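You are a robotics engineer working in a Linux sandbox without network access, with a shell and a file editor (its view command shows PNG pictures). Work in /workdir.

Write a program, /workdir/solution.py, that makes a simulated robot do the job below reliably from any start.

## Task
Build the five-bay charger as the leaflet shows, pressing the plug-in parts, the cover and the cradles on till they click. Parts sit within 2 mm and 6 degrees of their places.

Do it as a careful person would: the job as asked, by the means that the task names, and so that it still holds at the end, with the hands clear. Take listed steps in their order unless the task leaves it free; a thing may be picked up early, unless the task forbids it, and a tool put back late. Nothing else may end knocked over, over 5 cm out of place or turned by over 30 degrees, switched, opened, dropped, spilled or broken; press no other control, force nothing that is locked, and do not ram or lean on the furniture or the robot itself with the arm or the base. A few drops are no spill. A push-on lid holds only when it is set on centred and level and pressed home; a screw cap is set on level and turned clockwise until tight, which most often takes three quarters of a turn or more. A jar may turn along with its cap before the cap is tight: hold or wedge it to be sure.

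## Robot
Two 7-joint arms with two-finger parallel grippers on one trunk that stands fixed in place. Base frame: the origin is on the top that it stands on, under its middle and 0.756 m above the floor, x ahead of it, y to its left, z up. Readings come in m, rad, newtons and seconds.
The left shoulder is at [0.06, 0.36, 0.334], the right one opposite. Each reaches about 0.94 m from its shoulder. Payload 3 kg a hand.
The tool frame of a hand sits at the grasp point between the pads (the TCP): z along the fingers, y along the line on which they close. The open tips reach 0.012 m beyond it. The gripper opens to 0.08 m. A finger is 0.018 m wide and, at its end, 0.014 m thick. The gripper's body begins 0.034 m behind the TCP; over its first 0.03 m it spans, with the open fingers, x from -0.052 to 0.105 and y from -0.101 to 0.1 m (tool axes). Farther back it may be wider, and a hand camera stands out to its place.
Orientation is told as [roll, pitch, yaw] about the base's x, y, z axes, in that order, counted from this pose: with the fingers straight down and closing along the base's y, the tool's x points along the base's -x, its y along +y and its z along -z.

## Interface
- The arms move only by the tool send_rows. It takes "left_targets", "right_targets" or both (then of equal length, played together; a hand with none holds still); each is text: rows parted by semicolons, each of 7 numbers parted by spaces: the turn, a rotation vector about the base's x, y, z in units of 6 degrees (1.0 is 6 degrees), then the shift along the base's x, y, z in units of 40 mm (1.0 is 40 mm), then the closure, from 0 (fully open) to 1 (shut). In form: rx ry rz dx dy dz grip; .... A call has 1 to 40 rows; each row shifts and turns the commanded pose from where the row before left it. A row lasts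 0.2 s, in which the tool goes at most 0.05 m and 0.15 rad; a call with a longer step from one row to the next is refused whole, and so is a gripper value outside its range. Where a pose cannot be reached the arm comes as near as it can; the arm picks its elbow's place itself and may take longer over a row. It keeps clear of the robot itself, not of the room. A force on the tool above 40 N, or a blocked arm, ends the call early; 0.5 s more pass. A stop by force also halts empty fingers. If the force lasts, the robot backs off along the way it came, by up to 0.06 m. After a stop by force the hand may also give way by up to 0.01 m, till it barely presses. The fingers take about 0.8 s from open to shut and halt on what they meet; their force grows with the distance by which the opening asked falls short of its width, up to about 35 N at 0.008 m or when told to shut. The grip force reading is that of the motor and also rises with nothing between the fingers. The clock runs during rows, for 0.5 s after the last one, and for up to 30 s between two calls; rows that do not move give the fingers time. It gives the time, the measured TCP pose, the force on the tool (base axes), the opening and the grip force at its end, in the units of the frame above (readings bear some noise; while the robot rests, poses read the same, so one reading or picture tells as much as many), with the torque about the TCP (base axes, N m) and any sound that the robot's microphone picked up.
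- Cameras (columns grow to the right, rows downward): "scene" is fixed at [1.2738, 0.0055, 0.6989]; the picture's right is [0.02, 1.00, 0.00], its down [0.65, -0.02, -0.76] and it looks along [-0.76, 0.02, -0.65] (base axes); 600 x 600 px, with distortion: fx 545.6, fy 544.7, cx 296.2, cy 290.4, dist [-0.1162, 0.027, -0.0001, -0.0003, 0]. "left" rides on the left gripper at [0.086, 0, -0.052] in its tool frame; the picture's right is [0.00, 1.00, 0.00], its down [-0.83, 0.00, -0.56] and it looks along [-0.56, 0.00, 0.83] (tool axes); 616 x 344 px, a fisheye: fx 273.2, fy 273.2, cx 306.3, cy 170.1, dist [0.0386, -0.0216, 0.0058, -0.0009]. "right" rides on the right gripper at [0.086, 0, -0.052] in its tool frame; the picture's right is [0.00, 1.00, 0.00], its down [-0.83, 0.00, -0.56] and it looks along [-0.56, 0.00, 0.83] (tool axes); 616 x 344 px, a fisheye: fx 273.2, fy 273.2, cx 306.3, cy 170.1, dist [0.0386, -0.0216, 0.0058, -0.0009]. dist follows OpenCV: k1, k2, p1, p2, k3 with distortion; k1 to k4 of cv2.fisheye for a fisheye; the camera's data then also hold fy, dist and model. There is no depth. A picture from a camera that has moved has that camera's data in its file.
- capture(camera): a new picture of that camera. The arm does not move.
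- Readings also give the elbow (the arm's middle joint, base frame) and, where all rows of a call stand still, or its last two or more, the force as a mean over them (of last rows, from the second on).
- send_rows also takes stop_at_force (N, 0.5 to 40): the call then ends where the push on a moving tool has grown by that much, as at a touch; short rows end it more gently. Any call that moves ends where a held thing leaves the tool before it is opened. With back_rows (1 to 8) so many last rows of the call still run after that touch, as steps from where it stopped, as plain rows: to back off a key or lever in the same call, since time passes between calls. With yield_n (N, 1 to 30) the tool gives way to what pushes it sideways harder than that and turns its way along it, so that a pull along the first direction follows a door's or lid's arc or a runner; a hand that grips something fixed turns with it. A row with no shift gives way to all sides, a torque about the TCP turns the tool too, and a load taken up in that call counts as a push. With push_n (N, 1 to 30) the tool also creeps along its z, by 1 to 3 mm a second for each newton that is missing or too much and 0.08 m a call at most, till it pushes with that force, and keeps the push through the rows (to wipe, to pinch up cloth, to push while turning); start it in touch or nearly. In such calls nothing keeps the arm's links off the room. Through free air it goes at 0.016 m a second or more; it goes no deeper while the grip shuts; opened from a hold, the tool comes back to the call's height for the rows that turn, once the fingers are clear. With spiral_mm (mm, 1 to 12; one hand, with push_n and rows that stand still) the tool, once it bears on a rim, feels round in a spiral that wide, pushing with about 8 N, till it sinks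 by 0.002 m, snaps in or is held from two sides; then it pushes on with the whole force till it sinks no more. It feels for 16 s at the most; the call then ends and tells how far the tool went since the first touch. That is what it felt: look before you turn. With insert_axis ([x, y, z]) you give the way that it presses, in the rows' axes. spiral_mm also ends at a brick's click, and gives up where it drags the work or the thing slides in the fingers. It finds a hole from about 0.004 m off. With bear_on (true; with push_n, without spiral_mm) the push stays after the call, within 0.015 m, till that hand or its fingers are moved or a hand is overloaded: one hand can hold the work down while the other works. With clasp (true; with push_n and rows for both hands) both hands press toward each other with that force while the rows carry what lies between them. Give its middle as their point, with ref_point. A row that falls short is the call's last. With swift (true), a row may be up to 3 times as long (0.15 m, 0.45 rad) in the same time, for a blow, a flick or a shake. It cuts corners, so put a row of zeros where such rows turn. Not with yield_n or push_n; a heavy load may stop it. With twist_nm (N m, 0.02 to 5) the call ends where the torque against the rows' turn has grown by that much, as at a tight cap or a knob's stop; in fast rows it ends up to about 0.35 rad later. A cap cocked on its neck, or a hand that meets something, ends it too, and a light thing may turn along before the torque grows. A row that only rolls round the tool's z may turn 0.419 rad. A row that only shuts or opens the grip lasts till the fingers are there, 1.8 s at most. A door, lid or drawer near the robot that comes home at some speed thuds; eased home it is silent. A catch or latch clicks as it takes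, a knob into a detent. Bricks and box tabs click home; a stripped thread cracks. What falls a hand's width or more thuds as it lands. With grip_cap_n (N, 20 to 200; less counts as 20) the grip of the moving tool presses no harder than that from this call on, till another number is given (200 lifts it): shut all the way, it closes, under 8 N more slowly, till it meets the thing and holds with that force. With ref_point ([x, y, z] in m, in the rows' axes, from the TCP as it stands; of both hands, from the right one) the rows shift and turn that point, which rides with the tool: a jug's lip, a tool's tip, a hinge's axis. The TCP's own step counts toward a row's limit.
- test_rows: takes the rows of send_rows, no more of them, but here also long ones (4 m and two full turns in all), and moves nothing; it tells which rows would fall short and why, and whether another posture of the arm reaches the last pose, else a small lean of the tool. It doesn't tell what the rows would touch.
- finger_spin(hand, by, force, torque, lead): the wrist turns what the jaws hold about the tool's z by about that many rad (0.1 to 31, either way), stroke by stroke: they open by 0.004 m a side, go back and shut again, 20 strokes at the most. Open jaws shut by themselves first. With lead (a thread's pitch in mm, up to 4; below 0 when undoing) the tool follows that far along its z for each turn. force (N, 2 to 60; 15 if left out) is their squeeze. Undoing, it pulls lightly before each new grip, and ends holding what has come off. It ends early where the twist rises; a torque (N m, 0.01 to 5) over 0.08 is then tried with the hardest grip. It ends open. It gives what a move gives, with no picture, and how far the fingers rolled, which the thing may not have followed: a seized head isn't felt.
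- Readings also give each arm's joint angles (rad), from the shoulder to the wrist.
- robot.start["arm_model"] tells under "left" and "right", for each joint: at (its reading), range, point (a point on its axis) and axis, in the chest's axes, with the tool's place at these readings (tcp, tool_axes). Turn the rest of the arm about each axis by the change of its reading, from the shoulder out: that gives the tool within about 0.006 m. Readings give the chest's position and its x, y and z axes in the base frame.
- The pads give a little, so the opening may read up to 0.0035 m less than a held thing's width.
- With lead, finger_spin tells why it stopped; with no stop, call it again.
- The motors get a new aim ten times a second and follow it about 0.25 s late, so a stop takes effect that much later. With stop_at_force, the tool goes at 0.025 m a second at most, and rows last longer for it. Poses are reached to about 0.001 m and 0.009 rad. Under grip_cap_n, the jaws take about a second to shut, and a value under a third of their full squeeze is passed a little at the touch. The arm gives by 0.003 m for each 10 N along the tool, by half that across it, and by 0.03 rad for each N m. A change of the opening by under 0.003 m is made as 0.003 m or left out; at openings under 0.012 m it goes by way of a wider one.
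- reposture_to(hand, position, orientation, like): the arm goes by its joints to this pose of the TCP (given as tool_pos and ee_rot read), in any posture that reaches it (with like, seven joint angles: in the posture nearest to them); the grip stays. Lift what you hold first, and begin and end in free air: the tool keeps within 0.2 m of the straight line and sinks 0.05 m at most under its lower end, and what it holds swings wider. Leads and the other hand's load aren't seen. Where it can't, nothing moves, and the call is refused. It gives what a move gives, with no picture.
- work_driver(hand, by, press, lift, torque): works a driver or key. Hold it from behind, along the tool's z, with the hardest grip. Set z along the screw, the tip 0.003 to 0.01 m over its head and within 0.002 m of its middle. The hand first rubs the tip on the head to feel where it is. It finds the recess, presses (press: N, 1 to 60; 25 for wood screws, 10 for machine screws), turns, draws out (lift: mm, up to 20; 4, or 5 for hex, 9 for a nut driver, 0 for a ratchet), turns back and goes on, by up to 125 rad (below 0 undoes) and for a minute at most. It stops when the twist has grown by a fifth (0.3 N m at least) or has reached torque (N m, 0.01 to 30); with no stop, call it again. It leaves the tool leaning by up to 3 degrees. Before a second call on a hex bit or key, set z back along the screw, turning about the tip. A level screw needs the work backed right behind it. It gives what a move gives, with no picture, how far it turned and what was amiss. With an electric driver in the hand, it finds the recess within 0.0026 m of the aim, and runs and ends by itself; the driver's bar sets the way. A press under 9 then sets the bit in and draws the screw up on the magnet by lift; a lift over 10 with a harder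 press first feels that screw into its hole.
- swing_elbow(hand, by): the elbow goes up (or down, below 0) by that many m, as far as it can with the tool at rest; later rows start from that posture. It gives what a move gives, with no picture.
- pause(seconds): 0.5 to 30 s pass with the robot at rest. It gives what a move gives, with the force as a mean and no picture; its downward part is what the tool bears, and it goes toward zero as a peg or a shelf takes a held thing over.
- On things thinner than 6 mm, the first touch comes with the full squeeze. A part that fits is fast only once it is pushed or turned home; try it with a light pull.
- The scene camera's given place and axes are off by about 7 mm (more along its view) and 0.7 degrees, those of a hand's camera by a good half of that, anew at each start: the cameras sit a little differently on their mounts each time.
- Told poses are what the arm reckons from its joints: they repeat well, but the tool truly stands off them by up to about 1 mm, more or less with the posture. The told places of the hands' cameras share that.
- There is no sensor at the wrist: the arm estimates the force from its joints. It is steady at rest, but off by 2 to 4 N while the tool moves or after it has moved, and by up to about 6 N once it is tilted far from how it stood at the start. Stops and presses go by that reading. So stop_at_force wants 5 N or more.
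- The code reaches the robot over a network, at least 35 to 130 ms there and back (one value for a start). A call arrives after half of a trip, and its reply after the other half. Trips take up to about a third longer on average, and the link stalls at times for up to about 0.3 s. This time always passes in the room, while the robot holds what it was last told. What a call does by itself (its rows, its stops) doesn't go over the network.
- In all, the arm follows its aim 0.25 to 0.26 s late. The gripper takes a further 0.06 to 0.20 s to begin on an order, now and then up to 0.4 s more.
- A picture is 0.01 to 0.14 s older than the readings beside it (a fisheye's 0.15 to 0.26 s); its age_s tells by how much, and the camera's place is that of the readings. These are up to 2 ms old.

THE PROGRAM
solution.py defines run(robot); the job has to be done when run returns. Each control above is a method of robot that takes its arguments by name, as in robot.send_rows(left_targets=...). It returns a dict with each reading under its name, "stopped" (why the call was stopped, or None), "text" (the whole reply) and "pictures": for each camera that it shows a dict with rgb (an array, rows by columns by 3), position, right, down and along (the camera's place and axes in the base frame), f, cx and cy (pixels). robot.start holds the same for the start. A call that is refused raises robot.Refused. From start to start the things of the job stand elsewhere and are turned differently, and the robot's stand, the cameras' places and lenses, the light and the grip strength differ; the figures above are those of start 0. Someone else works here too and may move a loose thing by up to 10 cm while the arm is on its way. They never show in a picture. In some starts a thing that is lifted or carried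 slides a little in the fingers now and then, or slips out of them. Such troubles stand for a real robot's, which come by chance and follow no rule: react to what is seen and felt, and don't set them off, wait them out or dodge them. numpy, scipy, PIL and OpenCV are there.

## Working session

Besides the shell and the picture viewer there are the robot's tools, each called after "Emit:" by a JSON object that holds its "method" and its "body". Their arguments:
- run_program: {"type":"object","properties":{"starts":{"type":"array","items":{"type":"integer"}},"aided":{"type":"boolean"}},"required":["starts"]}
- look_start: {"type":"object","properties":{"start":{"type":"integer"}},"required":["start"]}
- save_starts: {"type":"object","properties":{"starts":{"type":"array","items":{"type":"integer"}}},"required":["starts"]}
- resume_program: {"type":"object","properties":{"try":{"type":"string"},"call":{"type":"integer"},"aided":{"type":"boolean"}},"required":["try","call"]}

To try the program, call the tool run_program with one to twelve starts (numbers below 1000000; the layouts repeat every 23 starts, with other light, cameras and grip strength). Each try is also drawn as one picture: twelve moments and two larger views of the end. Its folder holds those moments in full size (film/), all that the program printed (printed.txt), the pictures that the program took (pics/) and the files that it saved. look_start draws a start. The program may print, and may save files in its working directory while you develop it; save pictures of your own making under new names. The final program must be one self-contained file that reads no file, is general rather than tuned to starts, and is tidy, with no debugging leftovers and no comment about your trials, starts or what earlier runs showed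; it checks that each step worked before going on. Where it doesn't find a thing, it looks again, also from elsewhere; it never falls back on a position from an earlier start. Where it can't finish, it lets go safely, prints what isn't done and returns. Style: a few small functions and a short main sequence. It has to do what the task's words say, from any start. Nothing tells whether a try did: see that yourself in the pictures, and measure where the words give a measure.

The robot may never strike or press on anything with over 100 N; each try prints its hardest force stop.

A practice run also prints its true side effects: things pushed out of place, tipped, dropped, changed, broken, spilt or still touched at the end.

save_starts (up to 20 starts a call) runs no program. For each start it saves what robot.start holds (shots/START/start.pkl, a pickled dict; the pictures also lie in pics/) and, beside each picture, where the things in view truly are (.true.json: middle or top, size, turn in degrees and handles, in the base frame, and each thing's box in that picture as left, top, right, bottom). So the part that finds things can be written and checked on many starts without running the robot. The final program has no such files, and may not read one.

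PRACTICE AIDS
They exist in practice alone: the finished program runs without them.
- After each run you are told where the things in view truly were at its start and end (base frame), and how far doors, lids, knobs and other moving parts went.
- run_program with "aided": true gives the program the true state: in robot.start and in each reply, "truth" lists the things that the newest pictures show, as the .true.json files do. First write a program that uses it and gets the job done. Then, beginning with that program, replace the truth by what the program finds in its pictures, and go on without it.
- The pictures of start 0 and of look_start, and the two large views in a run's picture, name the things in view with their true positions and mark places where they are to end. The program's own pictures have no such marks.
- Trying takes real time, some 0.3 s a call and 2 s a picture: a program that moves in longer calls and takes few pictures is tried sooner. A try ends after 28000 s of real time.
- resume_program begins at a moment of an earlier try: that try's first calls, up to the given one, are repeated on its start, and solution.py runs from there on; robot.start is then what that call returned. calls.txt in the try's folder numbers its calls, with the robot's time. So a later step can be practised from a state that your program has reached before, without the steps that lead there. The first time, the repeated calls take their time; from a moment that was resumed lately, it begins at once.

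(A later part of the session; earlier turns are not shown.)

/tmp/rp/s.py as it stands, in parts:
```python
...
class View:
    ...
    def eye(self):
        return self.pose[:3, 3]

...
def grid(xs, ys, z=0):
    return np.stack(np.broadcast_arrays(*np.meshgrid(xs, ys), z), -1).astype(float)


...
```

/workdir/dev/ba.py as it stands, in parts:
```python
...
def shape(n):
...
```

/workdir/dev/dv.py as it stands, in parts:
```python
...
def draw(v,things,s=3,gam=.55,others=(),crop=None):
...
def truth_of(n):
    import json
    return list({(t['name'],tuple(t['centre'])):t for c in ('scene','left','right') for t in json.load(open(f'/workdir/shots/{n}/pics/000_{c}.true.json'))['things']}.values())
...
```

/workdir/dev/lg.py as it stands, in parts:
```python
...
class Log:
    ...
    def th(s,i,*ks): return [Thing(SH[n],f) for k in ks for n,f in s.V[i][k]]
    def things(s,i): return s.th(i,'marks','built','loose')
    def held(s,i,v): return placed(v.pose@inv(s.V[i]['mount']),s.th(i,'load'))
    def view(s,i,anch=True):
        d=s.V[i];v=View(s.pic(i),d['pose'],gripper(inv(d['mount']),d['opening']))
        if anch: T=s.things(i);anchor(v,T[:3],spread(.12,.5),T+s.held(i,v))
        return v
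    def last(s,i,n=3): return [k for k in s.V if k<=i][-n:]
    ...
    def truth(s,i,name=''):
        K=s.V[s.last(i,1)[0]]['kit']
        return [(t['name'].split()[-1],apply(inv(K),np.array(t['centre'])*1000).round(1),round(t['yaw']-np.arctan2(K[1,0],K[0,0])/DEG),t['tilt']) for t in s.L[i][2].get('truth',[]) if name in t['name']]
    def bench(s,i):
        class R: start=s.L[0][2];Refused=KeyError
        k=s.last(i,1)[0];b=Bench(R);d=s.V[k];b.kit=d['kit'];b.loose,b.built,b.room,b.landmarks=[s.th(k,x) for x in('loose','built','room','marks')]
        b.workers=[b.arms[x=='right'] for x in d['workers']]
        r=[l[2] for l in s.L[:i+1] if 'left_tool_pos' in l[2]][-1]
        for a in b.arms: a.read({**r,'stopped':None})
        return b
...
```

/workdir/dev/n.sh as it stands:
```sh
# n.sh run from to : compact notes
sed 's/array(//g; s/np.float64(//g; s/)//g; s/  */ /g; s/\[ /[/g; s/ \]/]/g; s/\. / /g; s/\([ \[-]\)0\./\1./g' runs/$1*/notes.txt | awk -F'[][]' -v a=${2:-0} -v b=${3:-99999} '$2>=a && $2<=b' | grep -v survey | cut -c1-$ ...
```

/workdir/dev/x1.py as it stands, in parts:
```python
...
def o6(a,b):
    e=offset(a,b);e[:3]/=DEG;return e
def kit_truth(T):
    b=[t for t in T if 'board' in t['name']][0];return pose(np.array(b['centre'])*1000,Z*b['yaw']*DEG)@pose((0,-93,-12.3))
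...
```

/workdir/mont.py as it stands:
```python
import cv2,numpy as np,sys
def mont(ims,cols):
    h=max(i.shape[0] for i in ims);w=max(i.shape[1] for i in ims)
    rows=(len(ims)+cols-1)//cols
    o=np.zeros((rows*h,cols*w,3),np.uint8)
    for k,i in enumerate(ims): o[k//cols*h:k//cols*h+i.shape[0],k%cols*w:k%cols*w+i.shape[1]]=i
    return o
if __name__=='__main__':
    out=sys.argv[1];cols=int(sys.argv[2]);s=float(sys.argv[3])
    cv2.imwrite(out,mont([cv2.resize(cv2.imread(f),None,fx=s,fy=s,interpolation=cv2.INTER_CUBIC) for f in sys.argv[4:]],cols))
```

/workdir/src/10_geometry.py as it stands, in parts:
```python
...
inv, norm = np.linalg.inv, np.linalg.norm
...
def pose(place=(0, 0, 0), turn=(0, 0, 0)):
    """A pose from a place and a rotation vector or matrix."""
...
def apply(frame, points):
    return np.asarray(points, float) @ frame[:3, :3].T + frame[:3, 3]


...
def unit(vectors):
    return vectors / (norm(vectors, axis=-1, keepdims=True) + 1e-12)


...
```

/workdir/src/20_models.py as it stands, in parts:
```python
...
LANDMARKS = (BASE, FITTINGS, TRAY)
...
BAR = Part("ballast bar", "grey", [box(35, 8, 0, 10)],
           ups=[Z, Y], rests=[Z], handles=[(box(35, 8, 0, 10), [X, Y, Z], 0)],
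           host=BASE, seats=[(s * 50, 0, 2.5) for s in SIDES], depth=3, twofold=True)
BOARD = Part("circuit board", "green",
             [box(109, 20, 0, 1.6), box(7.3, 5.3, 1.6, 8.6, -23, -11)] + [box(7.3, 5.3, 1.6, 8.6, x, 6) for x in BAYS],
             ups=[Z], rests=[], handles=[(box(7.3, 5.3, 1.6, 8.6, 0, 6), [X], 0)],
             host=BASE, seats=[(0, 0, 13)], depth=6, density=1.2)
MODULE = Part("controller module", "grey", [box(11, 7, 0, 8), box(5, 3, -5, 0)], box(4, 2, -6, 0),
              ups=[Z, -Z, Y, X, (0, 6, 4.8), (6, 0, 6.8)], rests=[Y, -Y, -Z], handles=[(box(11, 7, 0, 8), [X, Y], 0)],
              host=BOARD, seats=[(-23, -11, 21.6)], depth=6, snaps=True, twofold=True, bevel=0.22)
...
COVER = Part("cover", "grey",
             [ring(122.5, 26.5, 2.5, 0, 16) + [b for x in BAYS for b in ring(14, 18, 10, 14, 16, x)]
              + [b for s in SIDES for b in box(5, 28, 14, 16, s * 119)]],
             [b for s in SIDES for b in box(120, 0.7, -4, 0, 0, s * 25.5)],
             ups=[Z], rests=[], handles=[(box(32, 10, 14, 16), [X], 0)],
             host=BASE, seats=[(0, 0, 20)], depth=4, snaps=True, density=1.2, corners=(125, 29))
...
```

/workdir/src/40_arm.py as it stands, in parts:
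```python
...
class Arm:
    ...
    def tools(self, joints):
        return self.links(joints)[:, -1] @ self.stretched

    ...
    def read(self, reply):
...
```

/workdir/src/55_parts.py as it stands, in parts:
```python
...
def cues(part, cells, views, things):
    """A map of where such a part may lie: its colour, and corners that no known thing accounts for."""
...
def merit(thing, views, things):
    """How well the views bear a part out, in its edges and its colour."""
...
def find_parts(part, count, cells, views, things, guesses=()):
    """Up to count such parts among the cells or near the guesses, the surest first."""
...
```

```bash
cd /workdir; cat > /tmp/a.py <<'E'
exec(open('/workdir/dev/lg.py').read())
G=Log('012_start14')
for i in (191,197,200,201,202,203,207,209,210,211,212,213,214,223,231,232,233,234,235,238,243,244,245,246,254):
    T=G.truth(i)
    print(i,G.L[i][0],[(n,c.tolist(),y,t) for n,c,y,t in T if n in('module','board')])
ims=[]
for i in G.last(197)+[200,207,209]+G.last(223):
    v=G.view(i);t=G.held(i,v) or [t for t in G.things(max(i,200)) if t.shape is MODULE]
    ims.append(draw(v,t,4,crop=(t[0].middle,50)) if 0 else None)
import inspect as _i
E
python3 /tmp/a.py; cat dev/dv.py
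```

```text
191 capture [('board', [0.7, -0.2, 16.7], 0, 0), ('module', [343.4, -66.3, 6.7], -118, 0)]
197 capture [('board', [0.3, -2.1, 16.1], 0, 0), ('module', [343.1, -67.5, 6.1], -118, 0)]
200 capture [('board', [0.1, -2.6, 16.3], 0, 0), ('module', [343.0, -67.9, 6.3], -118, 0)]
201 send_rows [('board', [0.1, -2.6, 16.3], 0, 0), ('module', [343.0, -67.9, 6.3], -118, 0)]
202 send_rows [('board', [0.1, -2.6, 16.3], 0, 0), ('module', [343.0, -67.9, 6.3], -118, 0)]
203 send_rows [('board', [0.1, -2.6, 16.3], 0, 0), ('module', [343.0, -67.9, 36.3], -118, 0)]
207 capture [('board', [0.9, -1.9, 16.2], 0, 0), ('module', [-22.4, -7.9, 43.2], 0, 7)]
209 capture [('board', [0.8, -1.2, 15.4], 0, 0), ('module', [-22.2, -8.7, 31.4], -1, 10)]
210 send_rows [('board', [0.8, -1.2, 15.4], 0, 0), ('module', [-22.8, -9.5, 27.4], -1, 10)]
211 send_rows [('board', [2.0, 0.4, 15.4], 0, 0), ('module', [-21.6, -11.5, 24.4], 0, 9)]
212 send_rows [('board', [2.2, -1.0, 16.4], 0, 2), ('module', [-20.5, -13.4, 22.4], 0, 10)]
213 send_rows [('board', [1.4, -0.4, 15.4], 0, 0), ('module', [-21.4, -12.8, 22.4], 0, 8)]
214 send_rows [('board', [1.4, -0.4, 15.4], 0, 0), ('module', [-21.4, -12.8, 22.4], 0, 7)]
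223 capture [('board', [1.7, 1.3, 16.7], 0, 0), ('module', [-21.1, -11.0, 23.7], 0, 7)]
231 send_rows [('board', [1.2, 0.9, 17.4], 0, 0), ('module', [-21.6, -11.4, 24.4], 0, 7)]
232 reposture_to [('board', [1.2, 0.9, 17.4], 0, 0), ('module', [-21.6, -11.4, 24.4], 0, 7)]
233 capture [('board', [1.7, 0.8, 16.8], 0, 0), ('module', [-21.1, -11.6, 23.8], 0, 7)]
234 send_rows [('board', [1.7, 0.8, 16.8], 0, 0), ('module', [-21.1, -11.6, 23.8], 0, 7)]
235 send_rows [('board', [1.2, -0.0, 16.8], 0, 0), ('module', [-21.9, -11.0, 23.8], 0, 7)]
238 capture [('board', [-0.2, 1.3, 34.9], 1, 6), ('module', [-22.5, -10.2, 41.9], 1, 2)]
243 send_rows [('board', [-0.8, 0.5, 16.8], 0, 0), ('module', [-23.9, -10.4, 23.8], 0, 2)]
244 send_rows [('board', [-0.0, -0.1, 17.8], 0, 1), ('module', [-22.3, -11.5, 22.8], 0, 1)]
245 send_rows [('board', [0.8, -0.6, 17.8], 0, 1), ('module', [-22.3, -11.5, 22.8], 0, 1)]
246 send_rows [('board', [0.8, -0.6, 16.8], 0, 0), ('module', [-22.3, -11.5, 22.8], 0, 0)]
254 capture [('board', [0.1, 0.6, 17.1], 0, 0), ('module', [-22.1, -10.9, 23.1], 0, 0)]
import glob,pickle,sys,time
sys.path.insert(0,'/workdir')
for f in sorted(glob.glob('/workdir/src/*.py')): exec(compile(open(f).read(),f,'exec'))
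from mont import mont
np.set_printoptions(suppress=True,linewidth=170,precision=2)
def draw(v,things,s=3,gam=.55,others=(),crop=None):
    im=cv2.resize((255*(v.picture['rgb']/255)**gam).astype(np.uint8)[...,::-1],None,fx=s,fy=s,interpolation=cv2.INTER_CUBIC)
    for th in things:
        k=v.edges(th,list(things)+list(others))
        for u in (v.project(apply(th.pose,th.shape.points[k]))+.5)*s-.5: cv2.circle(im,tuple(np.round(u*4).astype(int)),3,(0,0,255),-1,cv2.LINE_AA,2)
    if crop is not None:
        c=(v.project(crop[0])*s).astype(int);r=crop[1]
        im=cv2.copyMakeBorder(im,r,r,r,r,0);c=np.clip(c,0,np.array(im.shape[1::-1])-2*r);im=im[c[1]:c[1]+2*r,c[0]:c[0]+2*r]
    return im
def o6(a,b):
    e=offset(a,b);e[:3]/=DEG;return e
def tool_of(r,h): return pose(np.array(r[h+'_tool_pos'])*1000,Rotation.from_euler('xyz',r[h+'_ee_rot']).as_matrix()@np.diag([-1.,1,-1]))
def kit_truth(T):
    b=[t for t in T if 'board' in t['name']][0];return pose(np.array(b['centre'])*1000,Z*b['yaw']*DEG)@pose((0,-93,-12.3))
SETS={int(f.split('start')[1].split('/')[0]):f for f in glob.glob('/workdir/runs/00[89]_*/data.pkl')}
NAMES={'inlet':INLET,'bar':BAR,'board':BOARD,'block':BLOCK,'module':MODULE,'cover':COVER,'cradle':CRADLE}
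def face_offsets(groups,reach=2.5):
    """groups: list of lists of (view,thing,others) sharing one rigid pose; least squares for face plane shifts"""
    sh=groups[0][0][1].shape;keys={};idx=np.zeros((len(sh.points),2),int)
    for i,(p,f) in enumerate(zip(sh.points,sh.faces)):
        for k in (0,1):
            a=abs(f[k]).argmax();idx[i,k]=keys.setdefault(('xyz'[a],round(float(p[a]),2)),len(keys))
    n=len(keys);H=np.eye(n)*3;g=np.zeros(n)
    for G in groups:
        A=[];b=[];w=[]
        for v,th,ot in G:
            c=v.edges(th,ot)
            if not len(c): continue
            P,pull,miss,st=v.match(th,c,reach);r=np.zeros((len(c),n+6));r[:,n:]=np.c_[np.cross(P-G[0][1].pose[:3,3],pull),pull]
            for k in (0,1): r[np.arange(len(c)),idx[c,k]]+=((abs(unit(sh.faces[c,k]))@th.pose[:3,:3].T)*pull).sum(1)
            A.append(r);b.append(miss);w.append(st**2/(1+(miss/1.2)**2)**2)
        if not A: continue
        A=np.concatenate(A);b=np.concatenate(b);w=np.concatenate(w);h=A.T@(A*w[:,None]);e=A.T@(w*b);hi=inv(h[n:,n:]+spread(.5,2))
        H+=h[:n,:n]-h[:n,n:]@hi@h[n:,:n];g+=e[:n]-h[:n,n:]@hi@e[n:]
    x=np.linalg.solve(H,g)
    print(sh.name,' '.join('%s%g>%.2f'%(*k,k[1]+x[i]) for k,i in sorted(keys.items()) if H[i,i]>40))
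def note(*a): print(' ',*[np.round(x,2) if isinstance(x,(float,np.ndarray)) else x for x in a])
class Fake:
    Refused=KeyError
    def __init__(s,n): s.start=pickle.load(open(f'/workdir/shots/{n}/start.pkl','rb'))
def truth_of(n):
    import json
    return list({(t['name'],tuple(t['centre'])):t for c in ('scene','left','right') for t in json.load(open(f'/workdir/shots/{n}/pics/000_{c}.true.json'))['things']}.values())
def gripper(tool,o): return placed(tool,fingers(o,FINGER)+WRIST[:1])
```

```bash
cd /workdir; cat > /tmp/a.py <<'E'
exec(open('/workdir/dev/lg.py').read())
G=Log('012_start17')
print(G.truth(60,'bar'),G.truth(40,'bar'),[ (t.shape.name,t.pose[:3,3]) for t in G.th(60,'room')][:1])
G=Log('012_start3')
for i in (235,293,386,409,438):
    n,k,r=G.L[i];p=[l[2] for l in G.L[:i] if 'left_tool_pos' in l[2]][-1];h=k['hand']
    print(i,h,np.array(k['position']),np.array(k['like']),'from',np.array(p[h+'_tool_pos']),np.array(p[h+'_joint angles']))
    b=G.bench(i);a=b.arms[h=='right'];P=a.tools(np.linspace(a.joints,k['like'],30))[:,:3,3]
    d=unit(P[-1]-P[0]);print('   off line',norm(np.cross(P-P[0],d),axis=1).max(),norm(P-np.linspace(P[0],P[-1],30),axis=1).max(),'sink',P[[0,-1],2].min()-P[:,2].min())
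print(a.limits)
for s in (0,2,3,13):
  G=Log('012_start%d'%s);b=G.bench(20);R=[]
  for i,(n,k,r) in enumerate(G.L):
    if n=='reposture_to' and 'refused' not in r:
        h=k['hand'];a=b.arms[h=='right'];P=a.tools(np.linspace(p[h+'_joint angles'],k['like'],30))[:,:3,3]
        d=unit(P[-1]-P[0]);R.append((norm(np.cross(P-P[0],d),axis=1).max(),norm(P-np.linspace(P[0],P[-1],30),axis=1).max(),P[[0,-1],2].min()-P[:,2].min(),abs(np.array(k['like'])-r[h+'_joint angles']).max(),i))
    if 'left_tool_pos' in r: p=r
  R=np.array(R);print(s,len(R),np.sort(R,0)[-4:,:4].T, R[R[:,3]>.2,4])
for n in range(23):
    T=truth_of(n);K=kit_truth(T);print(n,[apply(inv(K),np.array(t['centre'])*1000).round().astype(int).tolist() for t in T if 'bar' in t['name']],end=' ')
E
python3 /tmp/a.py
```

```text
[('bar', array([-174.5,  161.6,    5.2]), -160, 0), ('bar', array([227.1, 197.8,   5.2]), -100, 0)] [('bar', array([-173.5,  162.1,    4.7]), -160, 0), ('bar', array([228.1, 197.8,   4.7]), -100, 0)] [('leaflet', array([-32.61, 249.1 ,  -9.1 ]))]
235 left [ 0.77 -0.01  0.09] [ 0.71  0.99 -0.27  1.34 -0.35  0.5   1.13] from [ 0.67 -0.17  0.08] [ 1.13  1.08 -0.51  1.33 -0.76  0.45 -1.4 ]
   off line 6.314721803944135 6.977926323502894 sink 1.7884325380387054
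293 left [ 0.77 -0.01  0.09] [ 0.71  0.99 -0.27  1.33 -0.34  0.5   1.13] from [ 0.67 -0.17  0.08] [ 1.13  1.08 -0.5   1.33 -0.77  0.46 -1.4 ]
   off line 6.109915089361402 6.688175067074738 sink 2.120947972835893
386 right [ 0.78 -0.01  0.09] [ 0.61  1.03 -0.36  1.27 -1.72 -0.08 -1.08] from [0.66 0.06 0.09] [ 0.44  0.76  0.17  1.83  0.01  0.05 -0.27]
   off line 26.511391682021966 28.72625697418216 sink 0.0
409 right [ 0.78 -0.01  0.09] [ 0.6   1.02 -0.34  1.28 -1.74 -0.06 -1.08] from [0.66 0.06 0.09] [ 0.41  0.76  0.21  1.83  0.03  0.06 -0.3 ]
   off line 26.455286470478175 28.471554388753102 sink 0.0
438 right [ 0.44 -0.22  0.67] [ 0.35 -0.3   0.    1.5   0.    1.94  0.  ] from [ 0.72 -0.02  0.06] [ 0.36  0.88  0.06  1.53 -2.12  0.15 -0.96]
   off line 245.33853498819218 251.3957865616363 sink 0.0
[[-2.86 -1.73 -2.86  0.1  -2.86 -0.58 -3.65]
 [ 2.86  1.73  2.86  3.04  2.86  3.12  2.08]]
0 179 [[ 99.47 107.41 122.88 132.35]
 [100.35 108.12 123.08 146.6 ]
 [  8.96  10.29  30.01  42.5 ]
 [  0.06   0.06   0.06   0.08]] []
2 361 [[102.57 103.2  115.65 116.44]
 [102.7  104.16 115.74 116.46]
 [ 20.22  27.07  48.59  49.27]
 [  0.13   0.15   0.18   1.94]] [225.]
3 318 [[200.65 211.39 233.57 235.15]
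 [200.82 213.33 239.94 242.92]
 [ 38.29  46.56  48.34  63.52]
 [  0.09   0.1    0.11   0.79]] [790.]
13 247 [[132.82 133.02 193.67 201.48]
 [132.9  133.03 193.67 221.24]
 [ 23.48  27.56  50.83  77.8 ]
 [  0.07   0.07   0.09   0.1 ]] []
0 [[-234, 157, 4], [236, 175, 4]] 1 [[-228, 147, 5], [221, 198, 5]] 2 [[-213, 187, 5], [248, 161, 5]] 3 [[-189, 136, 5], [188, 151, 5]] 4 [[-229, 174, 5], [225, 114, 5]] 5 [[-233, 200, 5], [228, 177, 5]] 6 [[-186, 172, 4], [170, 190, 4]] 7 [[-192, 166, 5], [199, 159, 5]] 8 [[-165, 139, 5], [176, 129, 5]] 9 [[-198, 129, 4], [249, 143, 4]] 10 [[-216, 196, 5], [173, 140, 5]] 11 [[-217, 197, 5], [236, 150, 5]] 12 [[-222, 168, 5], [226, 173, 5]] 13 [[-230, 126, 5], [230, 168, 5]] 14 [[-188, 154, 5], [231, 126, 5]] 15 [[-196, 125, 4], [230, 127, 4]] 16 [[-184, 164, 4], [249, 208, 4]] 17 [[-174, 162, 5], [227, 198, 5]] 18 [[-177, 167, 5], [228, 151, 5]] 19 [[-198, 132, 5], [177, 144, 5]] 20 [[-246, 150, 4], [211, 203, 4]] 21 [[-181, 177, 4], [227, 153, 4]] 22 [[-250, 226, 5], [248, 147, 5]] 
```

```bash
cd /workdir; bash dev/n.sh 012_start3 215 580 160 | grep -v "\] line\|last look\|TEXT\|SEATED"; python3 - <<'E'
exec(open('/workdir/dev/lg.py').read())
G=Log('012_start3')
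for i in list(range(230,240))+list(range(246,258))+list(range(382,390)):
    n,k,r=G.L[i]
    if n=='reposture_to': print(i,k['hand'],np.array(k['position']).round(3).tolist(),np.array(k['orientation']),np.array(k['like']),r.get(k['hand']+'_joint angles'),r.get('clock'))
E
```

```text
[227] inspect contact block [150.29 -87.96 -2.01] 16 ([150.2, -88.1, -2.], .75
[227] plan 20.005928 left 12.0 [9 0 -16.] tilt [50, 30] [300.52 45 8.95] [.17 -0 .98]
[232] gripped 12.0 11.0 [.17 -.76 -.16] [-.7 -.1 2.2]
[234] REFUSED reposture_to it found no way there; nothing moved
[235] TROUBLE the left arm refused a move: it found no way there; nothing moved
[238] load [.02 .44 -.05 -.14 .02 -.21] .75 11.0 T[-.6 .4 -.3] -1
[249] inspect contact block [287.39 125.13 5.99] 16 ([287.1, 125.1, 6.1], .73
[249] plan 8.233602 right 14.0 [3 0 -14.] tilt [50, 40] [46 6 21.6] [0 0 1.]
[255] gripped 14.0 12.8 [-.57 -.25 -.21] [-1 -.9 .6]
[260] load [0 1.74 -0 -.3 .02 -.42] .53 12.8 T[.6 -.1 -.4] -1
[262] load [.02 .4 -.01 -.01 -.01 -.03] .56 12.8 T[0 .5 -.5] 2
[264] load [.01 -.02 .01 -.02 -.04 -.04] .55 12.8 T[0 .4 -.3] 2
[266] load [.01 .45 -.01 -0 .02 -.01] .58 12.8 T[1 .5 -.4] 2
[268] load [.01 .29 0 -0 -.03 -.01] .53 12.8 T[.2 .6 -.] 1
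[269] down [-.33 -.28 .01 .55 -.16 1.67] [-1.8 0 4.8]
[270] push [.13 -.02 .41 .85 -.26 -.63] [-10.8 -1.9 29.4] snap
[285] inspect contact block [150.68 -88.45 -1.58] 16 ([150.3, -87.6, -1.9], .75
[285] plan 19.78788 left 12.0 [9 0 -16.] tilt [50, 30] [300.52 45 8.95] [.17 -0 .98]
[290] gripped 12.0 11.0 [.18 -.52 .42] [.8 -.5 2.7]
[292] REFUSED reposture_to it found no way there; nothing moved
[293] TROUBLE the left arm refused a move: it found no way there; nothing moved
[296] load [-.01 .54 -.04 -.25 .04 -.39] .76 11.0 T[-.8 .5 .2] -1
[307] inspect contact block [225.84 103.14 5.96] 16 ([226 , 103.1, 6.1], .74
[307] plan 16.955175 right 14.0 [0 0 -9.] tilt [0, 0] [203.08 134.67 6.] [0 1 .]
[313] gripped 14.0 13.3 [.56 -.09 .58] [-.8 .1 1.]
[316] load [-.01 1.27 .01 -.19 .06 -.28] .76 13.3 T[-.8 .6 -1.] -1
[326] inspect contact block [199.34 139.66 6.59] 16 ([199.4, 140.2, 6.2], .72
[326] plan 12.686304 right 14.0 [-3 0 -16.] tilt [40, 50] [92 6 21.6] [0 0 1.]
[332] gripped 14.0 12.8 [-.61 -.57 -.42] [0 1.4 1.5]
[337] load [-.03 -.5 .01 .05 .21 .05] .53 12.8 T[.2 -.4 -.6] 0
[339] load [-.03 .05 .04 -.02 -.04 -.03] .48 12.8 T[-.4 -.2 -.6] 2
[340] down [-.17 .13 -.01 1.8 .14 1.83] [-.6 1.1 4.2]
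[341] push [.28 .21 .17 1.3 .04 -2.87] [-10 -2.9 29.2] snap
[356] inspect contact block [149.61 -87.22 -2.64] 16 ([149.9, -86.9, -2.], .72
[356] plan 19.750118 right 12.0 [0 0 -16.] tilt [0, 0] [205.33 143.07 7.] [1 0 .]
[362] gripped 12.0 11.0 [-.38 -.09 -.33] [-1.1 -.3 -.1]
[367] load [-.01 .7 .02 -.15 .11 -.2] .71 11.0 T[-.9 -1 -.8] 1
[377] inspect contact block [200.16 140.1 6.56] 16 ([199.6, 139.8, 7.2], .72
[377] plan 13.269517 right 12.0 [3 0 -14.] tilt [30, 50] [300.52 45 8.95] [.17 0 .98]
[383] gripped 12.0 11.0 [.02 -.3 .53] [.4 .4 1.3]
[385] REFUSED reposture_to it found no way there; nothing moved
[386] TROUBLE the right arm refused a move: it found no way there; nothing moved
[389] load [-.01 .94 .05 .13 .24 .17] .67 11.0 T[-1.2 -.4 -.8] 1
[400] inspect contact block [199.67 139.48 6.89] 16 ([199.8, 139.6, 7.2], .7
[400] plan 14.03786 right 12.0 [3 0 -14.] tilt [30, 50] [300.52 45 8.95] [.17 0 .98]
[406] gripped 12.0 11.0 [-.09 -.08 1.4] [-.5 2.3 .3]
[408] REFUSED reposture_to it found no way there; nothing moved
[409] TROUBLE the right arm refused a move: it found no way there; nothing moved
[412] load [.01 .95 .04 .24 .18 .31] .68 11.0 T[-0 -.8 -1.] 1
[423] inspect contact block [199.61 139.47 6.91] 16 ([199.9, 139.8, 7.2], .72
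[423] plan 13.669349 right 12.0 [3 0 -14.] tilt [30, 50] [238.52 45 8.95] [.17 0 .98]
[429] gripped 12.0 11.0 [-.07 .12 .8] [1.1 -1.2 -.4]
[434] load [-.02 3.82 -.01 .24 -.05 .32] .63 11.0 !!T[-.6 -.6 -.4] 5
[437] REFUSED reposture_to it found no way there; nothing moved
[438] TROUBLE the right arm refused a move: it found no way there; nothing moved
[447] inspect contact block [239.88 45.56 15.64] 16 ([238.7, 45.3, 14.1], .78
[447] plan 4.9875183 right 12.0 [0 0 -10.] tilt [0, 0] [-46 6 21.6] [0 0 1.]
[452] gripped 12.0 11.3 [.23 .46 -.11] [0 0 1.4]
[457] load [.04 .53 -0 .1 .13 .13] .56 11.3 T[.7 -.9 -.4] -1
[459] load [.02 -.24 -.03 .01 .14 .01] .65 11.3 T[.1 -.9 -.2] 1
[460] down [-.08 -.15 -.13 .44 .08 1.28] [-.6 .1 5.3]
[461] push [.05 -.41 -.07 .34 .38 -.22] [-8.8 -2.9 31.1] snap
[476] inspect contact block [199.13 -64.77 5.98] 16 ([199.3, -64.7, 6.1], .76
[476] plan 13.011299 right 14.0 [3 0 -14.] tilt [30, 50] [180 44.48 8.95] [0 .17 .98]
[482] gripped 14.0 12.8 [.14 .14 .12] [-.5 -.3 -.2]
[487] load [.02 4.11 .02 -.08 .06 -.09] .7 12.8 !!T[-.9 -.6 -1.1] 4
[497] inspect contact block [180.89 43.71 16.45] 16 ([180.3, 44.2, 14.2], .8
[497] plan 4.390458 right 12.0 [0 0 -10.] tilt [0, 0] [0 6 21.6] [0 0 1.]
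[503] gripped 12.0 11.3 [-.13 -.21 .35] [-1 -.3 .9]
[508] load [0 .02 .01 .06 .08 .07] .56 11.3 T[-.2 -.5 .2] -0
[510] load [.1 -.05 -.04 -0 .17 -.01] .64 11.3 T[.5 -.2 -.3] 1
[512] load [.01 .01 -.05 .01 .05 .] .65 11.3 T[.4 -.4 -.6] -0
[513] down [.33 .07 -.05 .59 -.17 3.48] [-1.1 .6 1.9]
[514] push [.37 -.1 -.05 .79 .33 2.78] [-12.7 -4.9 31.4] 
[515] push [.37 -.1 -.05 .79 .33 2.78] [-11.3 -2.5 30.7] 
[524] TROUBLE the contact block is not home
[531] inspect contact block [.41 6.01 29.24] 16 ([1.5, 6.1, 29.3], .78
[531] plan 4.6427836 right 12.0 [0 0 -9.] tilt [1, 0] [-92 6 21.6] [0 0 1.]
[537] gripped 12.0 11.3 [-.42 .23 -.34] [-.4 -.3 -.3]
[542] load [.02 .28 -.01 .02 .12 .02] .47 11.3 T[.4 -.2 -1.3] 1
[544] load [.05 .24 -.03 -0 .25 -.] .66 11.3 T[.5 -.7 -.3] 1
[545] down [-.12 .46 -.12 .21 .33 1.87] [-.3 -.3 1.]
[546] push [-.06 .24 -.12 -.39 .93 .37] [-10.1 -5.9 29.] snap
[563] inspect contact block [246.73 -105.15 -2.99] 16 ([246 , -105.5, -2.7], .79
[563] plan 12.954087 right 14.0 [3 0 -14.] tilt [30, 50] [180 44.48 8.95] [0 .17 .98]
[570] gripped 14.0 12.8 [.9 -.17 .59] [.1 1.3 -.5]
[575] load [0 2.92 .02 .17 .08 .23] .63 12.8 !!T[-.7 -1.1 -3.4] 3
[576] TROUBLE the contact block slipped out of the fingers
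234 left [0.669, -0.172, 0.084] [ 0.01  0.87 -3.01] [ 1.13  1.08 -0.51  1.33 -0.75  0.45 -1.4 ] [1.133, 1.082, -0.508, 1.326, -0.759, 0.452, -1.396] 382.8
235 left [0.772, -0.008, 0.088] [ 0.   -0.53  0.26] [ 0.71  0.99 -0.27  1.34 -0.35  0.5   1.13] None None
237 left [0.669, -0.172, 0.04] [ 0.    0.87 -3.02] [ 1.14  1.19 -0.54  1.26 -0.71  0.43 -1.38] [1.115, 1.182, -0.504, 1.255, -0.77, 0.438, -1.349] 385.6
246 left [0.696, 0.055, 0.064] [ 0.    0.   -2.88] [ 0.45  0.83  0.    1.53 -0.    0.78 -2.44] [0.433, 0.831, 0.017, 1.534, -0.023, 0.775, -2.426] 398.7
248 left [0.719, 0.118, 0.064] [ 0.    0.   -2.88] [ 0.35  0.82  0.    1.55 -0.    0.77 -2.53] [0.36, 0.822, -0.007, 1.55, 0.005, 0.768, -2.538] 399.9
251 left [0.462, 0.36, 0.669] [ 0. -0. -0.] [ 0.   -0.3   0.    1.5   0.    1.94  0.  ] [-0.005, -0.305, 0.005, 1.506, -0.002, 1.934, -0.005] 414.9
252 right [0.746, 0.072, 0.043] [0.   0.87 2.77] [ 0.95  1.2  -0.48  1.18 -0.71  0.57 -1.36] [0.946, 1.197, -0.466, 1.185, -0.731, 0.574, -1.344] 418.2
257 right [0.746, 0.073, 0.139] [0.01 0.87 2.78] [ 0.96  0.99 -0.45  1.3  -0.74  0.62 -1.45] [0.955, 0.988, -0.442, 1.306, -0.747, 0.627, -1.442] 424.0
385 right [0.658, 0.056, 0.089] [-0.01 -0.52  0.8 ] [ 0.44  0.76  0.18  1.82  0.01  0.05 -0.27] [0.44, 0.764, 0.175, 1.827, 0.009, 0.052, -0.269] 660.6
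386 right [0.778, -0.007, 0.091] [ 0.    0.87 -2.89] [ 0.61  1.03 -0.36  1.27 -1.72 -0.08 -1.08] None None
388 right [0.659, 0.056, 0.044] [-0.   -0.52  0.8 ] [ 0.45  0.87  0.17  1.78  0.04 -0.   -0.31] [0.445, 0.869, 0.169, 1.777, -0.002, -0.003, -0.274] 663.4
```

```bash
cd /workdir; cat > /tmp/a.py <<'E'
exec(open('/workdir/dev/lg.py').read())
G=Log('012_start17')
ks=[k for k in G.V if 30<k<=60];V=[G.view(k) for k in ks];print([(G.V[k]['side'][0],v.eye.round().tolist()) for k,v in zip(ks,V)])
things=[t for t in G.things(62) if t.shape not in(BAR,MODULE)]
cells=grid(np.arange(-440, 440, 2), np.arange(-180, 260, 2))
c=cues(BAR,cells+5*Z,V,things)
im=cv2.resize(np.clip(c[::-1]/c.max()*255,0,255).astype(np.uint8),None,fx=2,fy=2)
_r=recognise
def recognise(p,spot,*a):
    t=_r(p,spot,*a);print(spot,t.middle,t.merit);return t
print(c.max());find_parts(BAR,2,cells,V,things)
a=draw(V[4],[],880/616)
cv2.imwrite('v/a.png',np.vstack([cv2.cvtColor(im,8),a]))
E
python3 /tmp/a.py
```

```text
[('l', [30.0, 217.0, 229.0]), ('l', [-29.0, 90.0, 229.0]), ('l', [-169.0, 102.0, 230.0]), ('l', [-159.0, 221.0, 265.0]), ('l', [-222.0, 97.0, 234.0]), ('l', [-360.0, 105.0, 266.0]), ('l', [-214.0, 88.0, 265.0]), ('l', [-209.0, -49.0, 234.0]), ('l', [-329.0, -111.0, 265.0]), ('l', [124.0, 38.0, 258.0]), ('l', [240.0, 93.0, 200.0]), ('l', [355.0, 38.0, 259.0]), ('l', [102.0, 246.0, 230.0]), ('l', [183.0, 130.0, 230.0]), ('l', [102.0, 15.0, 229.0])]
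0.2825125893085932
[336. 146.   5.] [338.42 128.36   5.  ] 0.3016171194480386
[-204.  150.    5.] [-181.    154.21   32.47] 0.4036204511441837
[220. 166.   5.] [227.03 192.18   4.92] 0.5408827866296647
[112. 162.   5.] [ 91.69 149.45  12.02] 0.3490079643415873
[118. 200.   5.] [ 91.31 219.42   8.02] 0.4320276563382908
[ 98. 184.   5.] [ 88.34 198.34  29.5 ] 0.4279829410424642
[218. 216.   5.] [228.06 198.09   5.04] 0.7778017307369315
[-150.  258.    5.] [-156.37  255.18   -0.95] 0.4544421273036053
[110. 136.   5.] [ 93.   150.44   8.05] 0.3311577513487577
```

View /workdir/v/a.png

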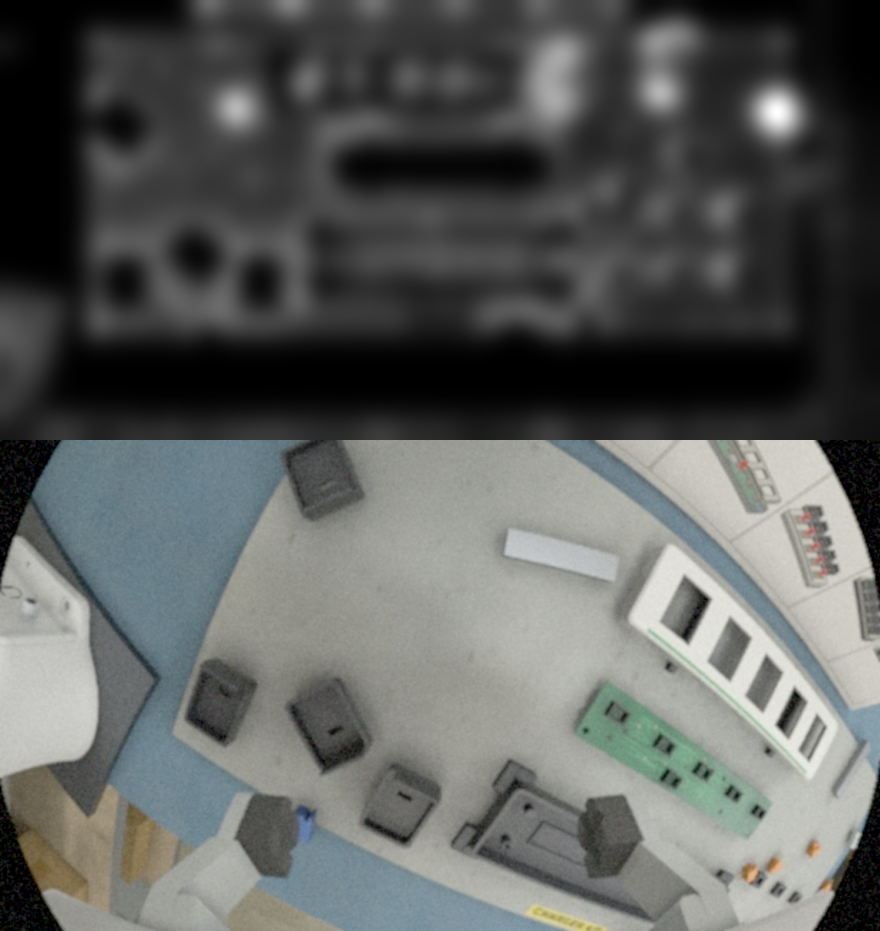

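```bash
cd /workdir; cat > /tmp/a.py <<'E'
exec(open('/workdir/dev/lg.py').read())
G=Log('012_start17')
ks=[k for k in G.V if 30<k<=60];V=[G.view(k) for k in ks]
things=[t for t in G.things(62) if t.shape in(*LANDMARKS,BOARD)]
cells=grid(np.arange(-440, 440, 2), np.arange(-180, 260, 2))
_r=settle
def settle(p,f,v,*a):
    t=_r(p,f,v,*a);print(apply(f,p.middle),t.middle,o6(I,t.pose)[:3],round(t.merit,2),round(merit(t,V,things),2),[V.index(x) for x in v]);return t
find_parts(COVER,1,cells,V,things)
E
python3 /tmp/a.py; cat dev/rec1.py; cat dev/par.sh
```

```text
[-95.21 172.23  14.  ] [-92.16 179.07  15.29] [-1.49  0.3  -1.72] 0.4 0.42 [4, 3, 6, 2]
[-49.21 172.23  14.  ] [-46.02 176.86  14.95] [-0.65  0.03 -0.1 ] 0.56 0.6 [4, 3, 6, 2]
[ -3.21 172.23  14.  ] [  0.24 176.85  14.68] [-0.51 -0.03  0.02] 0.61 0.68 [4, 3, 6, 2]
[ 42.79 172.23  14.  ] [ 47.35 177.15  14.03] [ 0.2  -0.44 -0.27] 0.54 0.58 [4, 3, 6, 2]
[ 88.79 172.23  14.  ] [ 92.48 176.74  14.44] [-0.5   0.04 -0.15] 0.51 0.52 [4, 3, 6, 2]
[ -2.73 172.72  14.  ] [  3.02 181.98  11.35] [ -1.23   3.95 176.51] 0.27 0.3 [4, 3, 6, 2]
[-48.48 177.53  14.  ] [-47.47 177.87  17.39] [  1.38   1.49 178.05] 0.28 0.3 [4, 3, 6, 2]
[-94.23 182.34  14.  ] [-91.92 179.31  14.81] [  0.18   2.05 177.72] 0.26 0.3 [4, 3, 6, 2]
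[-139.97  187.15   14.  ] [-137.48  181.54   14.52] [  0.88   5.15 173.03] 0.18 0.24 [4, 3, 6, 2]
[-185.72  191.96   14.  ] [-183.34  183.88   11.56] [ -2.35   2.85 175.58] 0.18 0.24 [4, 3, 6, 2]
[138.34 172.34  34.68] [138.32 177.82  16.43] [   2.3     0.64 -179.36] 0.22 0.29 [0, 1, 4, 2]
[ 92.34 172.34  34.68] [ 83.36 178.01  19.28] [  -4.38    9.87 -178.6 ] 0.2 0.23 [0, 1, 4, 2]
[ 46.34 172.34  34.68] [ 46.26 176.89  14.63] [   0.19   -1.53 -179.86] 0.36 0.41 [0, 1, 4, 2]
[  0.34 172.34  34.68] [  0.35 176.91  14.41] [ -0.11   1.34 179.89] 0.14 0.47 [0, 1, 4, 2]
[-45.66 172.34  34.68] [-45.81 177.    14.38] [  0.17   0.97 179.97] 0.38 0.42 [0, 1, 4, 2]
[-65.89 172.34  34.68] [-45.82 177.04  14.46] [-0.4  -0.01 -0.05] 0.61 0.61 [0, 1, 4, 2]
[-19.89 172.34  34.68] [  0.38 176.74  14.28] [-1.64 -0.15  0.01] 0.57 0.67 [0, 1, 4, 2]
[ 26.11 172.34  34.68] [ 46.24 176.92  14.67] [-0.63 -0.08  0.09] 0.56 0.6 [0, 1, 4, 2]
[ 72.11 172.34  34.68] [ 92.11 177.38  14.97] [ 0.57 -0.17  0.24] 0.4 0.52 [0, 1, 4, 2]
[118.11 172.34  34.68] [138.3  177.68  16.48] [ 1.03 -1.47  0.5 ] 0.27 0.4 [0, 1, 4, 2]
[126.34  -2.34  26.  ] [121.31   5.54  29.76] [-3.69  2.58 -0.84] 0.13 0.18 [10, 14, 9, 13]
[172.34  -2.34  26.  ] [167.13   5.46  41.79] [-1.13 -1.52 -2.66] 0.13 0.17 [10, 14, 9, 13]
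[218.34  -2.34  26.  ] [213.95   2.73  33.06] [-3.49 -3.09 -1.55] 0.12 0.17 [10, 14, 9, 13]
[264.34  -2.34  26.  ] [277.03   3.04  12.74] [ 3.4  -2.36  1.92] 0.12 0.17 [10, 14, 9, 13]
[310.34  -2.34  26.  ] [292.22 -21.14  15.66] [-3.3   0.84  0.44] 0.12 0.17 [10, 14, 9, 13]
[217.31  59.44  19.35] [229.95  51.62  14.09] [ -0.08  -0.97 169.47] 0.12 0.18 [10, 14, 9, 13]
[172.32  69.    19.35] [184.77  53.63  15.06] [ -1.45   0.08 167.12] 0.14 0.2 [10, 14, 9, 13]
[127.32  78.56  19.35] [140.44  75.99  11.45] [  1.25   1.71 169.49] 0.15 0.21 [10, 14, 9, 13]
[82.33 88.13 19.35] [92.59 75.23  3.74] [ -0.79  -2.06 167.46] 0.2 0.27 [10, 14, 9, 13]
[37.33 97.69 19.35] [ 21.94 108.7    2.76] [  2.28  -6.53 167.07] 0.14 0.2 [10, 14, 9, 13]
[149.04 170.38  34.68] [138.29 172.57  30.52] [ -3.37  -1.76 176.11] 0.14 0.19 [0, 12, 1, 3]
[103.3  175.19  34.68] [ 90.91 174.76  22.61] [  3.23   1.12 176.69] 0.15 0.2 [0, 12, 1, 3]
[ 57.55 180.    34.68] [ 46.1  181.34  15.07] [ -0.54  11.35 173.26] 0.19 0.26 [0, 12, 1, 3]
[ 11.8  184.81  34.68] [ -0.07 178.68  15.16] [  0.3    5.98 177.69] 0.3 0.34 [0, 12, 1, 3]
[-33.95 189.62  34.68] [-12.84 184.2   32.73] [  5.01   3.8  173.26] 0.17 0.2 [0, 12, 1, 3]
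[ 46.96 180.5   34.68] [ 45.78 180.04  16.08] [ 3.13 -1.12  2.78] 0.21 0.39 [0, 12, 1, 3]
[ 92.7  185.3   34.68] [ 91.42 177.38  16.79] [ 2.57 -0.57  6.13] 0.22 0.3 [0, 12, 1, 3]
[138.45 190.11  34.68] [137.63 181.79  16.94] [ 4.3  -1.03  4.47] 0.17 0.3 [0, 12, 1, 3]
[184.2  194.92  34.68] [182.28 189.74  30.58] [3.88 0.83 4.98] 0.16 0.21 [0, 12, 1, 3]
[229.95 199.73  34.68] [230.07 191.87  23.37] [0.5  2.65 3.57] 0.16 0.19 [0, 12, 1, 3]
[-72.79  19.21  15.5 ] [-65.05  -3.79  12.49] [-0.49  1.58  2.55] 0.1 0.17 [0, 1, 10, 9]
[-26.79  19.21  15.5 ] [-21.63  -1.34   2.56] [ 0.96  0.58 -1.57] 0.12 0.17 [0, 1, 10, 9]
[19.21 19.21 15.5 ] [-1.15  0.55  9.62] [-0.17 -0.72  0.1 ] 0.16 0.23 [0, 1, 10, 9]
[65.21 19.21 15.5 ] [60.28 -1.52  2.97] [ 2.87 -0.45  0.76] 0.15 0.19 [0, 1, 10, 9]
[111.21  19.21  15.5 ] [121.94   1.08  11.91] [ 1.54 -3.03  0.76] 0.15 0.19 [0, 1, 10, 9]
[111.21  19.21  15.5 ] [105.45   8.82  21.26] [  1.19  -1.07 179.23] 0.13 0.18 [0, 1, 10, 9]
[65.21 19.21 15.5 ] [57.77 11.48 27.03] [   1.46   -2.21 -179.44] 0.16 0.2 [0, 1, 10, 9]
[19.21 19.21 15.5 ] [0.55 0.47 6.69] [ -1.64  -6.7  178.6 ] 0.13 0.19 [0, 1, 10, 9]
[-26.79  19.21  15.5 ] [-7.96 -2.27  1.53] [  0.13  -1.79 178.41] 0.12 0.18 [0, 1, 10, 9]
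[-72.79  19.21  15.5 ] [-65.2   -1.01   2.82] [  1.59  -5.98 178.68] 0.11 0.16 [0, 1, 10, 9]
[92.45 17.44 26.  ] [100.55   3.56  15.26] [   3.11    4.55 -178.28] 0.2 0.22 [0, 1, 2, 9]
[46.45 17.44 26.  ] [30.75  9.88 24.04] [   2.8    -9.01 -179.75] 0.13 0.18 [0, 1, 2, 9]
[ 0.45 17.44 26.  ] [ 2.19  0.54 10.3 ] [  1.48  -1.4  179.69] 0.19 0.25 [0, 1, 2, 9]
[-45.55  17.44  26.  ] [-24.32  -0.2    8.63] [   1.71   -0.02 -179.46] 0.17 0.23 [0, 1, 2, 9]
[-91.55  17.44  26.  ] [-79.31  -0.07   8.03] [   3.31    1.41 -179.42] 0.15 0.21 [0, 1, 2, 9]
[-111.77   88.23   22.35] [-116.37   93.88    7.11] [ 0.83  2.83 -1.65] 0.14 0.19 [0, 1, 2, 9]
[-65.77  88.23  22.35] [-42.98  93.56   6.97] [1.01 1.43 0.22] 0.14 0.22 [0, 1, 2, 9]
[-19.77  88.23  22.35] [-1.04 93.37  6.03] [ 4.59  0.37 -0.58] 0.14 0.22 [0, 1, 2, 9]
[26.23 88.23 22.35] [ 2.66 93.51  5.82] [ 1.72  2.14 -1.28] 0.17 0.25 [0, 1, 2, 9]
[72.23 88.23 22.35] [92.64 91.33  7.22] [ 0.35 -1.64 -2.25] 0.14 0.2 [0, 1, 2, 9]
[-11.32 172.34  34.68] [  0.26 176.66  14.62] [ -0.14   1.99 179.92] 0.43 0.47 [6, 4, 3, 5]
[-57.32 172.34  34.68] [-45.84 176.95  14.71] [ -0.31   0.59 179.98] 0.39 0.42 [6, 4, 3, 5]
[-103.32  172.34   34.68] [-92.97 177.68  16.77] [  1.38  -0.06 179.05] 0.28 0.32 [6, 4, 3, 5]
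[-149.32  172.34   34.68] [-138.82  178.23   17.5 ] [  2.19  -0.28 178.94] 0.23 0.29 [6, 4, 3, 5]
[-195.32  172.34   34.68] [-184.71  180.17   17.99] [  2.52   0.6  177.94] 0.2 0.26 [6, 4, 3, 5]
[-204.93  181.96   34.68] [-185.02  184.01   18.73] [-2.17  1.86 -4.52] 0.22 0.27 [6, 4, 3, 5]
[-159.18  177.15   34.68] [-138.72  180.1    16.9 ] [-2.8   0.96 -2.58] 0.28 0.34 [6, 4, 3, 5]
[-113.44  172.34   34.68] [-94.36 183.47  20.  ] [-1.65  1.85 -4.74] 0.25 0.3 [6, 4, 3, 5]
[-67.69 167.53  34.68] [-48.98 181.12  19.28] [-1.26  1.32 -3.7 ] 0.28 0.34 [6, 4, 3, 5]
[-21.94 162.72  34.68] [ -0.43 178.71  15.45] [-0.62  0.1  -2.25] 0.42 0.47 [6, 4, 3, 5]
[ 90.23 175.44  34.68] [ 92.24 176.99  14.5 ] [  -0.09   -1.74 -179.91] 0.36 0.36 [3, 0, 6, 4]
[ 44.23 175.44  34.68] [ 46.3  176.81  14.52] [   0.1    -2.49 -179.92] 0.38 0.41 [3, 0, 6, 4]
[ -1.77 175.44  34.68] [  0.29 176.73  14.23] [  -0.04   -2.5  -179.93] 0.15 0.47 [3, 0, 6, 4]
[-47.77 175.44  34.68] [-45.92 177.06  14.86] [  0.09   1.15 179.81] 0.4 0.41 [3, 0, 6, 4]
[-93.77 175.44  34.68] [-92.63 177.81  16.51] [  1.8   -1.2  179.29] 0.29 0.32 [3, 0, 6, 4]
[-93.77 175.44  34.68] [-92.62 177.97  16.62] [ 0.65  1.11 -0.8 ] 0.42 0.46 [3, 0, 6, 4]
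[-47.77 175.44  34.68] [-45.81 176.96  14.59] [-0.75 -0.02 -0.07] 0.6 0.61 [3, 0, 6, 4]
[ -1.77 175.44  34.68] [  0.33 176.78  14.33] [-1.39 -0.08  0.05] 0.23 0.67 [3, 0, 6, 4]
[ 44.23 175.44  34.68] [ 46.27 176.88  14.57] [-1.04  0.    0.02] 0.6 0.6 [3, 0, 6, 4]
[ 90.23 175.44  34.68] [ 92.25 176.99  14.63] [-0.89 -0.05  0.06] 0.56 0.52 [3, 0, 6, 4]
exec(open('/workdir/dev/dv.py').read())
CAL=pickle.load(open('/workdir/dev/cal.pkl','rb'));I=np.eye(4)
def load(s):
    T,D=pickle.load(open(SETS[s],'rb'));M,K,k0=CAL[s];V={}
    for tag,c,p,tool,o in D:
        if c=='left' and tag not in('park','finger'):
            v=View(p,inv(K)@tool@M,gripper(inv(M),o));L=[Thing(x,I) for x in LANDMARKS]
            f,_=fit([(v,t) for t in L],v.pose,spread(.12,.5),reaches=NEAR[1:]);v.pose=v.pose@inv(f)@v.pose;V.setdefault(tag,[]).append(v)
    V['scene']=[View(D[0][2],inv(k0)@told_pose(D[0][2]))]
    return [(NAMES[t['name'].split()[-1]],apply(inv(K),np.array(t['centre'])*1000),t['yaw']-np.arctan2(K[1,0],K[0,0])/DEG,t['tilt']) for t in T],V
def cmp(th,P):
    p=min([p for p in P if p[0] is th.shape],key=lambda p:norm(p[1]-th.middle));m=360/len(th.shape.twins)
    dy=(np.arctan2(th.pose[1,0],th.pose[0,0])/DEG-p[2]+m/2)%m-m/2;dt=np.arccos(np.clip(th.pose[2,2],-1,1))/DEG-p[3]
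    bad=norm(th.middle-p[1])>2.5 or abs(dy)>6 or abs(dt)>6
    return '%.2f'%th.merit+(' !![%s dy%.0f dt%.0f t%d]'%((th.middle-p[1]).round(1),dy,dt,p[3]) if bad else ''),np.r_[th.middle-p[1],dy,dt]
if __name__=='__main__':
  for s in map(int,sys.argv[1:]):
    P,V=load(s);things=[Thing(x,I) for x in LANDMARKS];cells=grid(np.arange(-440,440,2),np.arange(-180,260,2));print('\n==',s,end='')
    for part in (BOARD,COVER,CRADLE,INLET,BLOCK,BAR,MODULE):
        t=time.time();F=find_parts(part,len(part.seats),cells,V['survey']+V['scene'],things);things+=F
        print('  %s %.0fs %d/%d'%(part.name[-6:],time.time()-t,len(F),len(part.seats)),*[cmp(th,P)[0] for th in F],end=';')
    pickle.dump([(t.shape.name,t.pose) for t in things[3:]],open(f'/workdir/dev/found{s}.pkl','wb'))
export OMP_NUM_THREADS=1 OPENBLAS_NUM_THREADS=1; python3 $1 2 3 4 5 6 > /tmp/o1 2>&1 & python3 $1 8 9 13 14 17 > /tmp/o2 2>&1; wait; cat /tmp/o1 /tmp/o2
```

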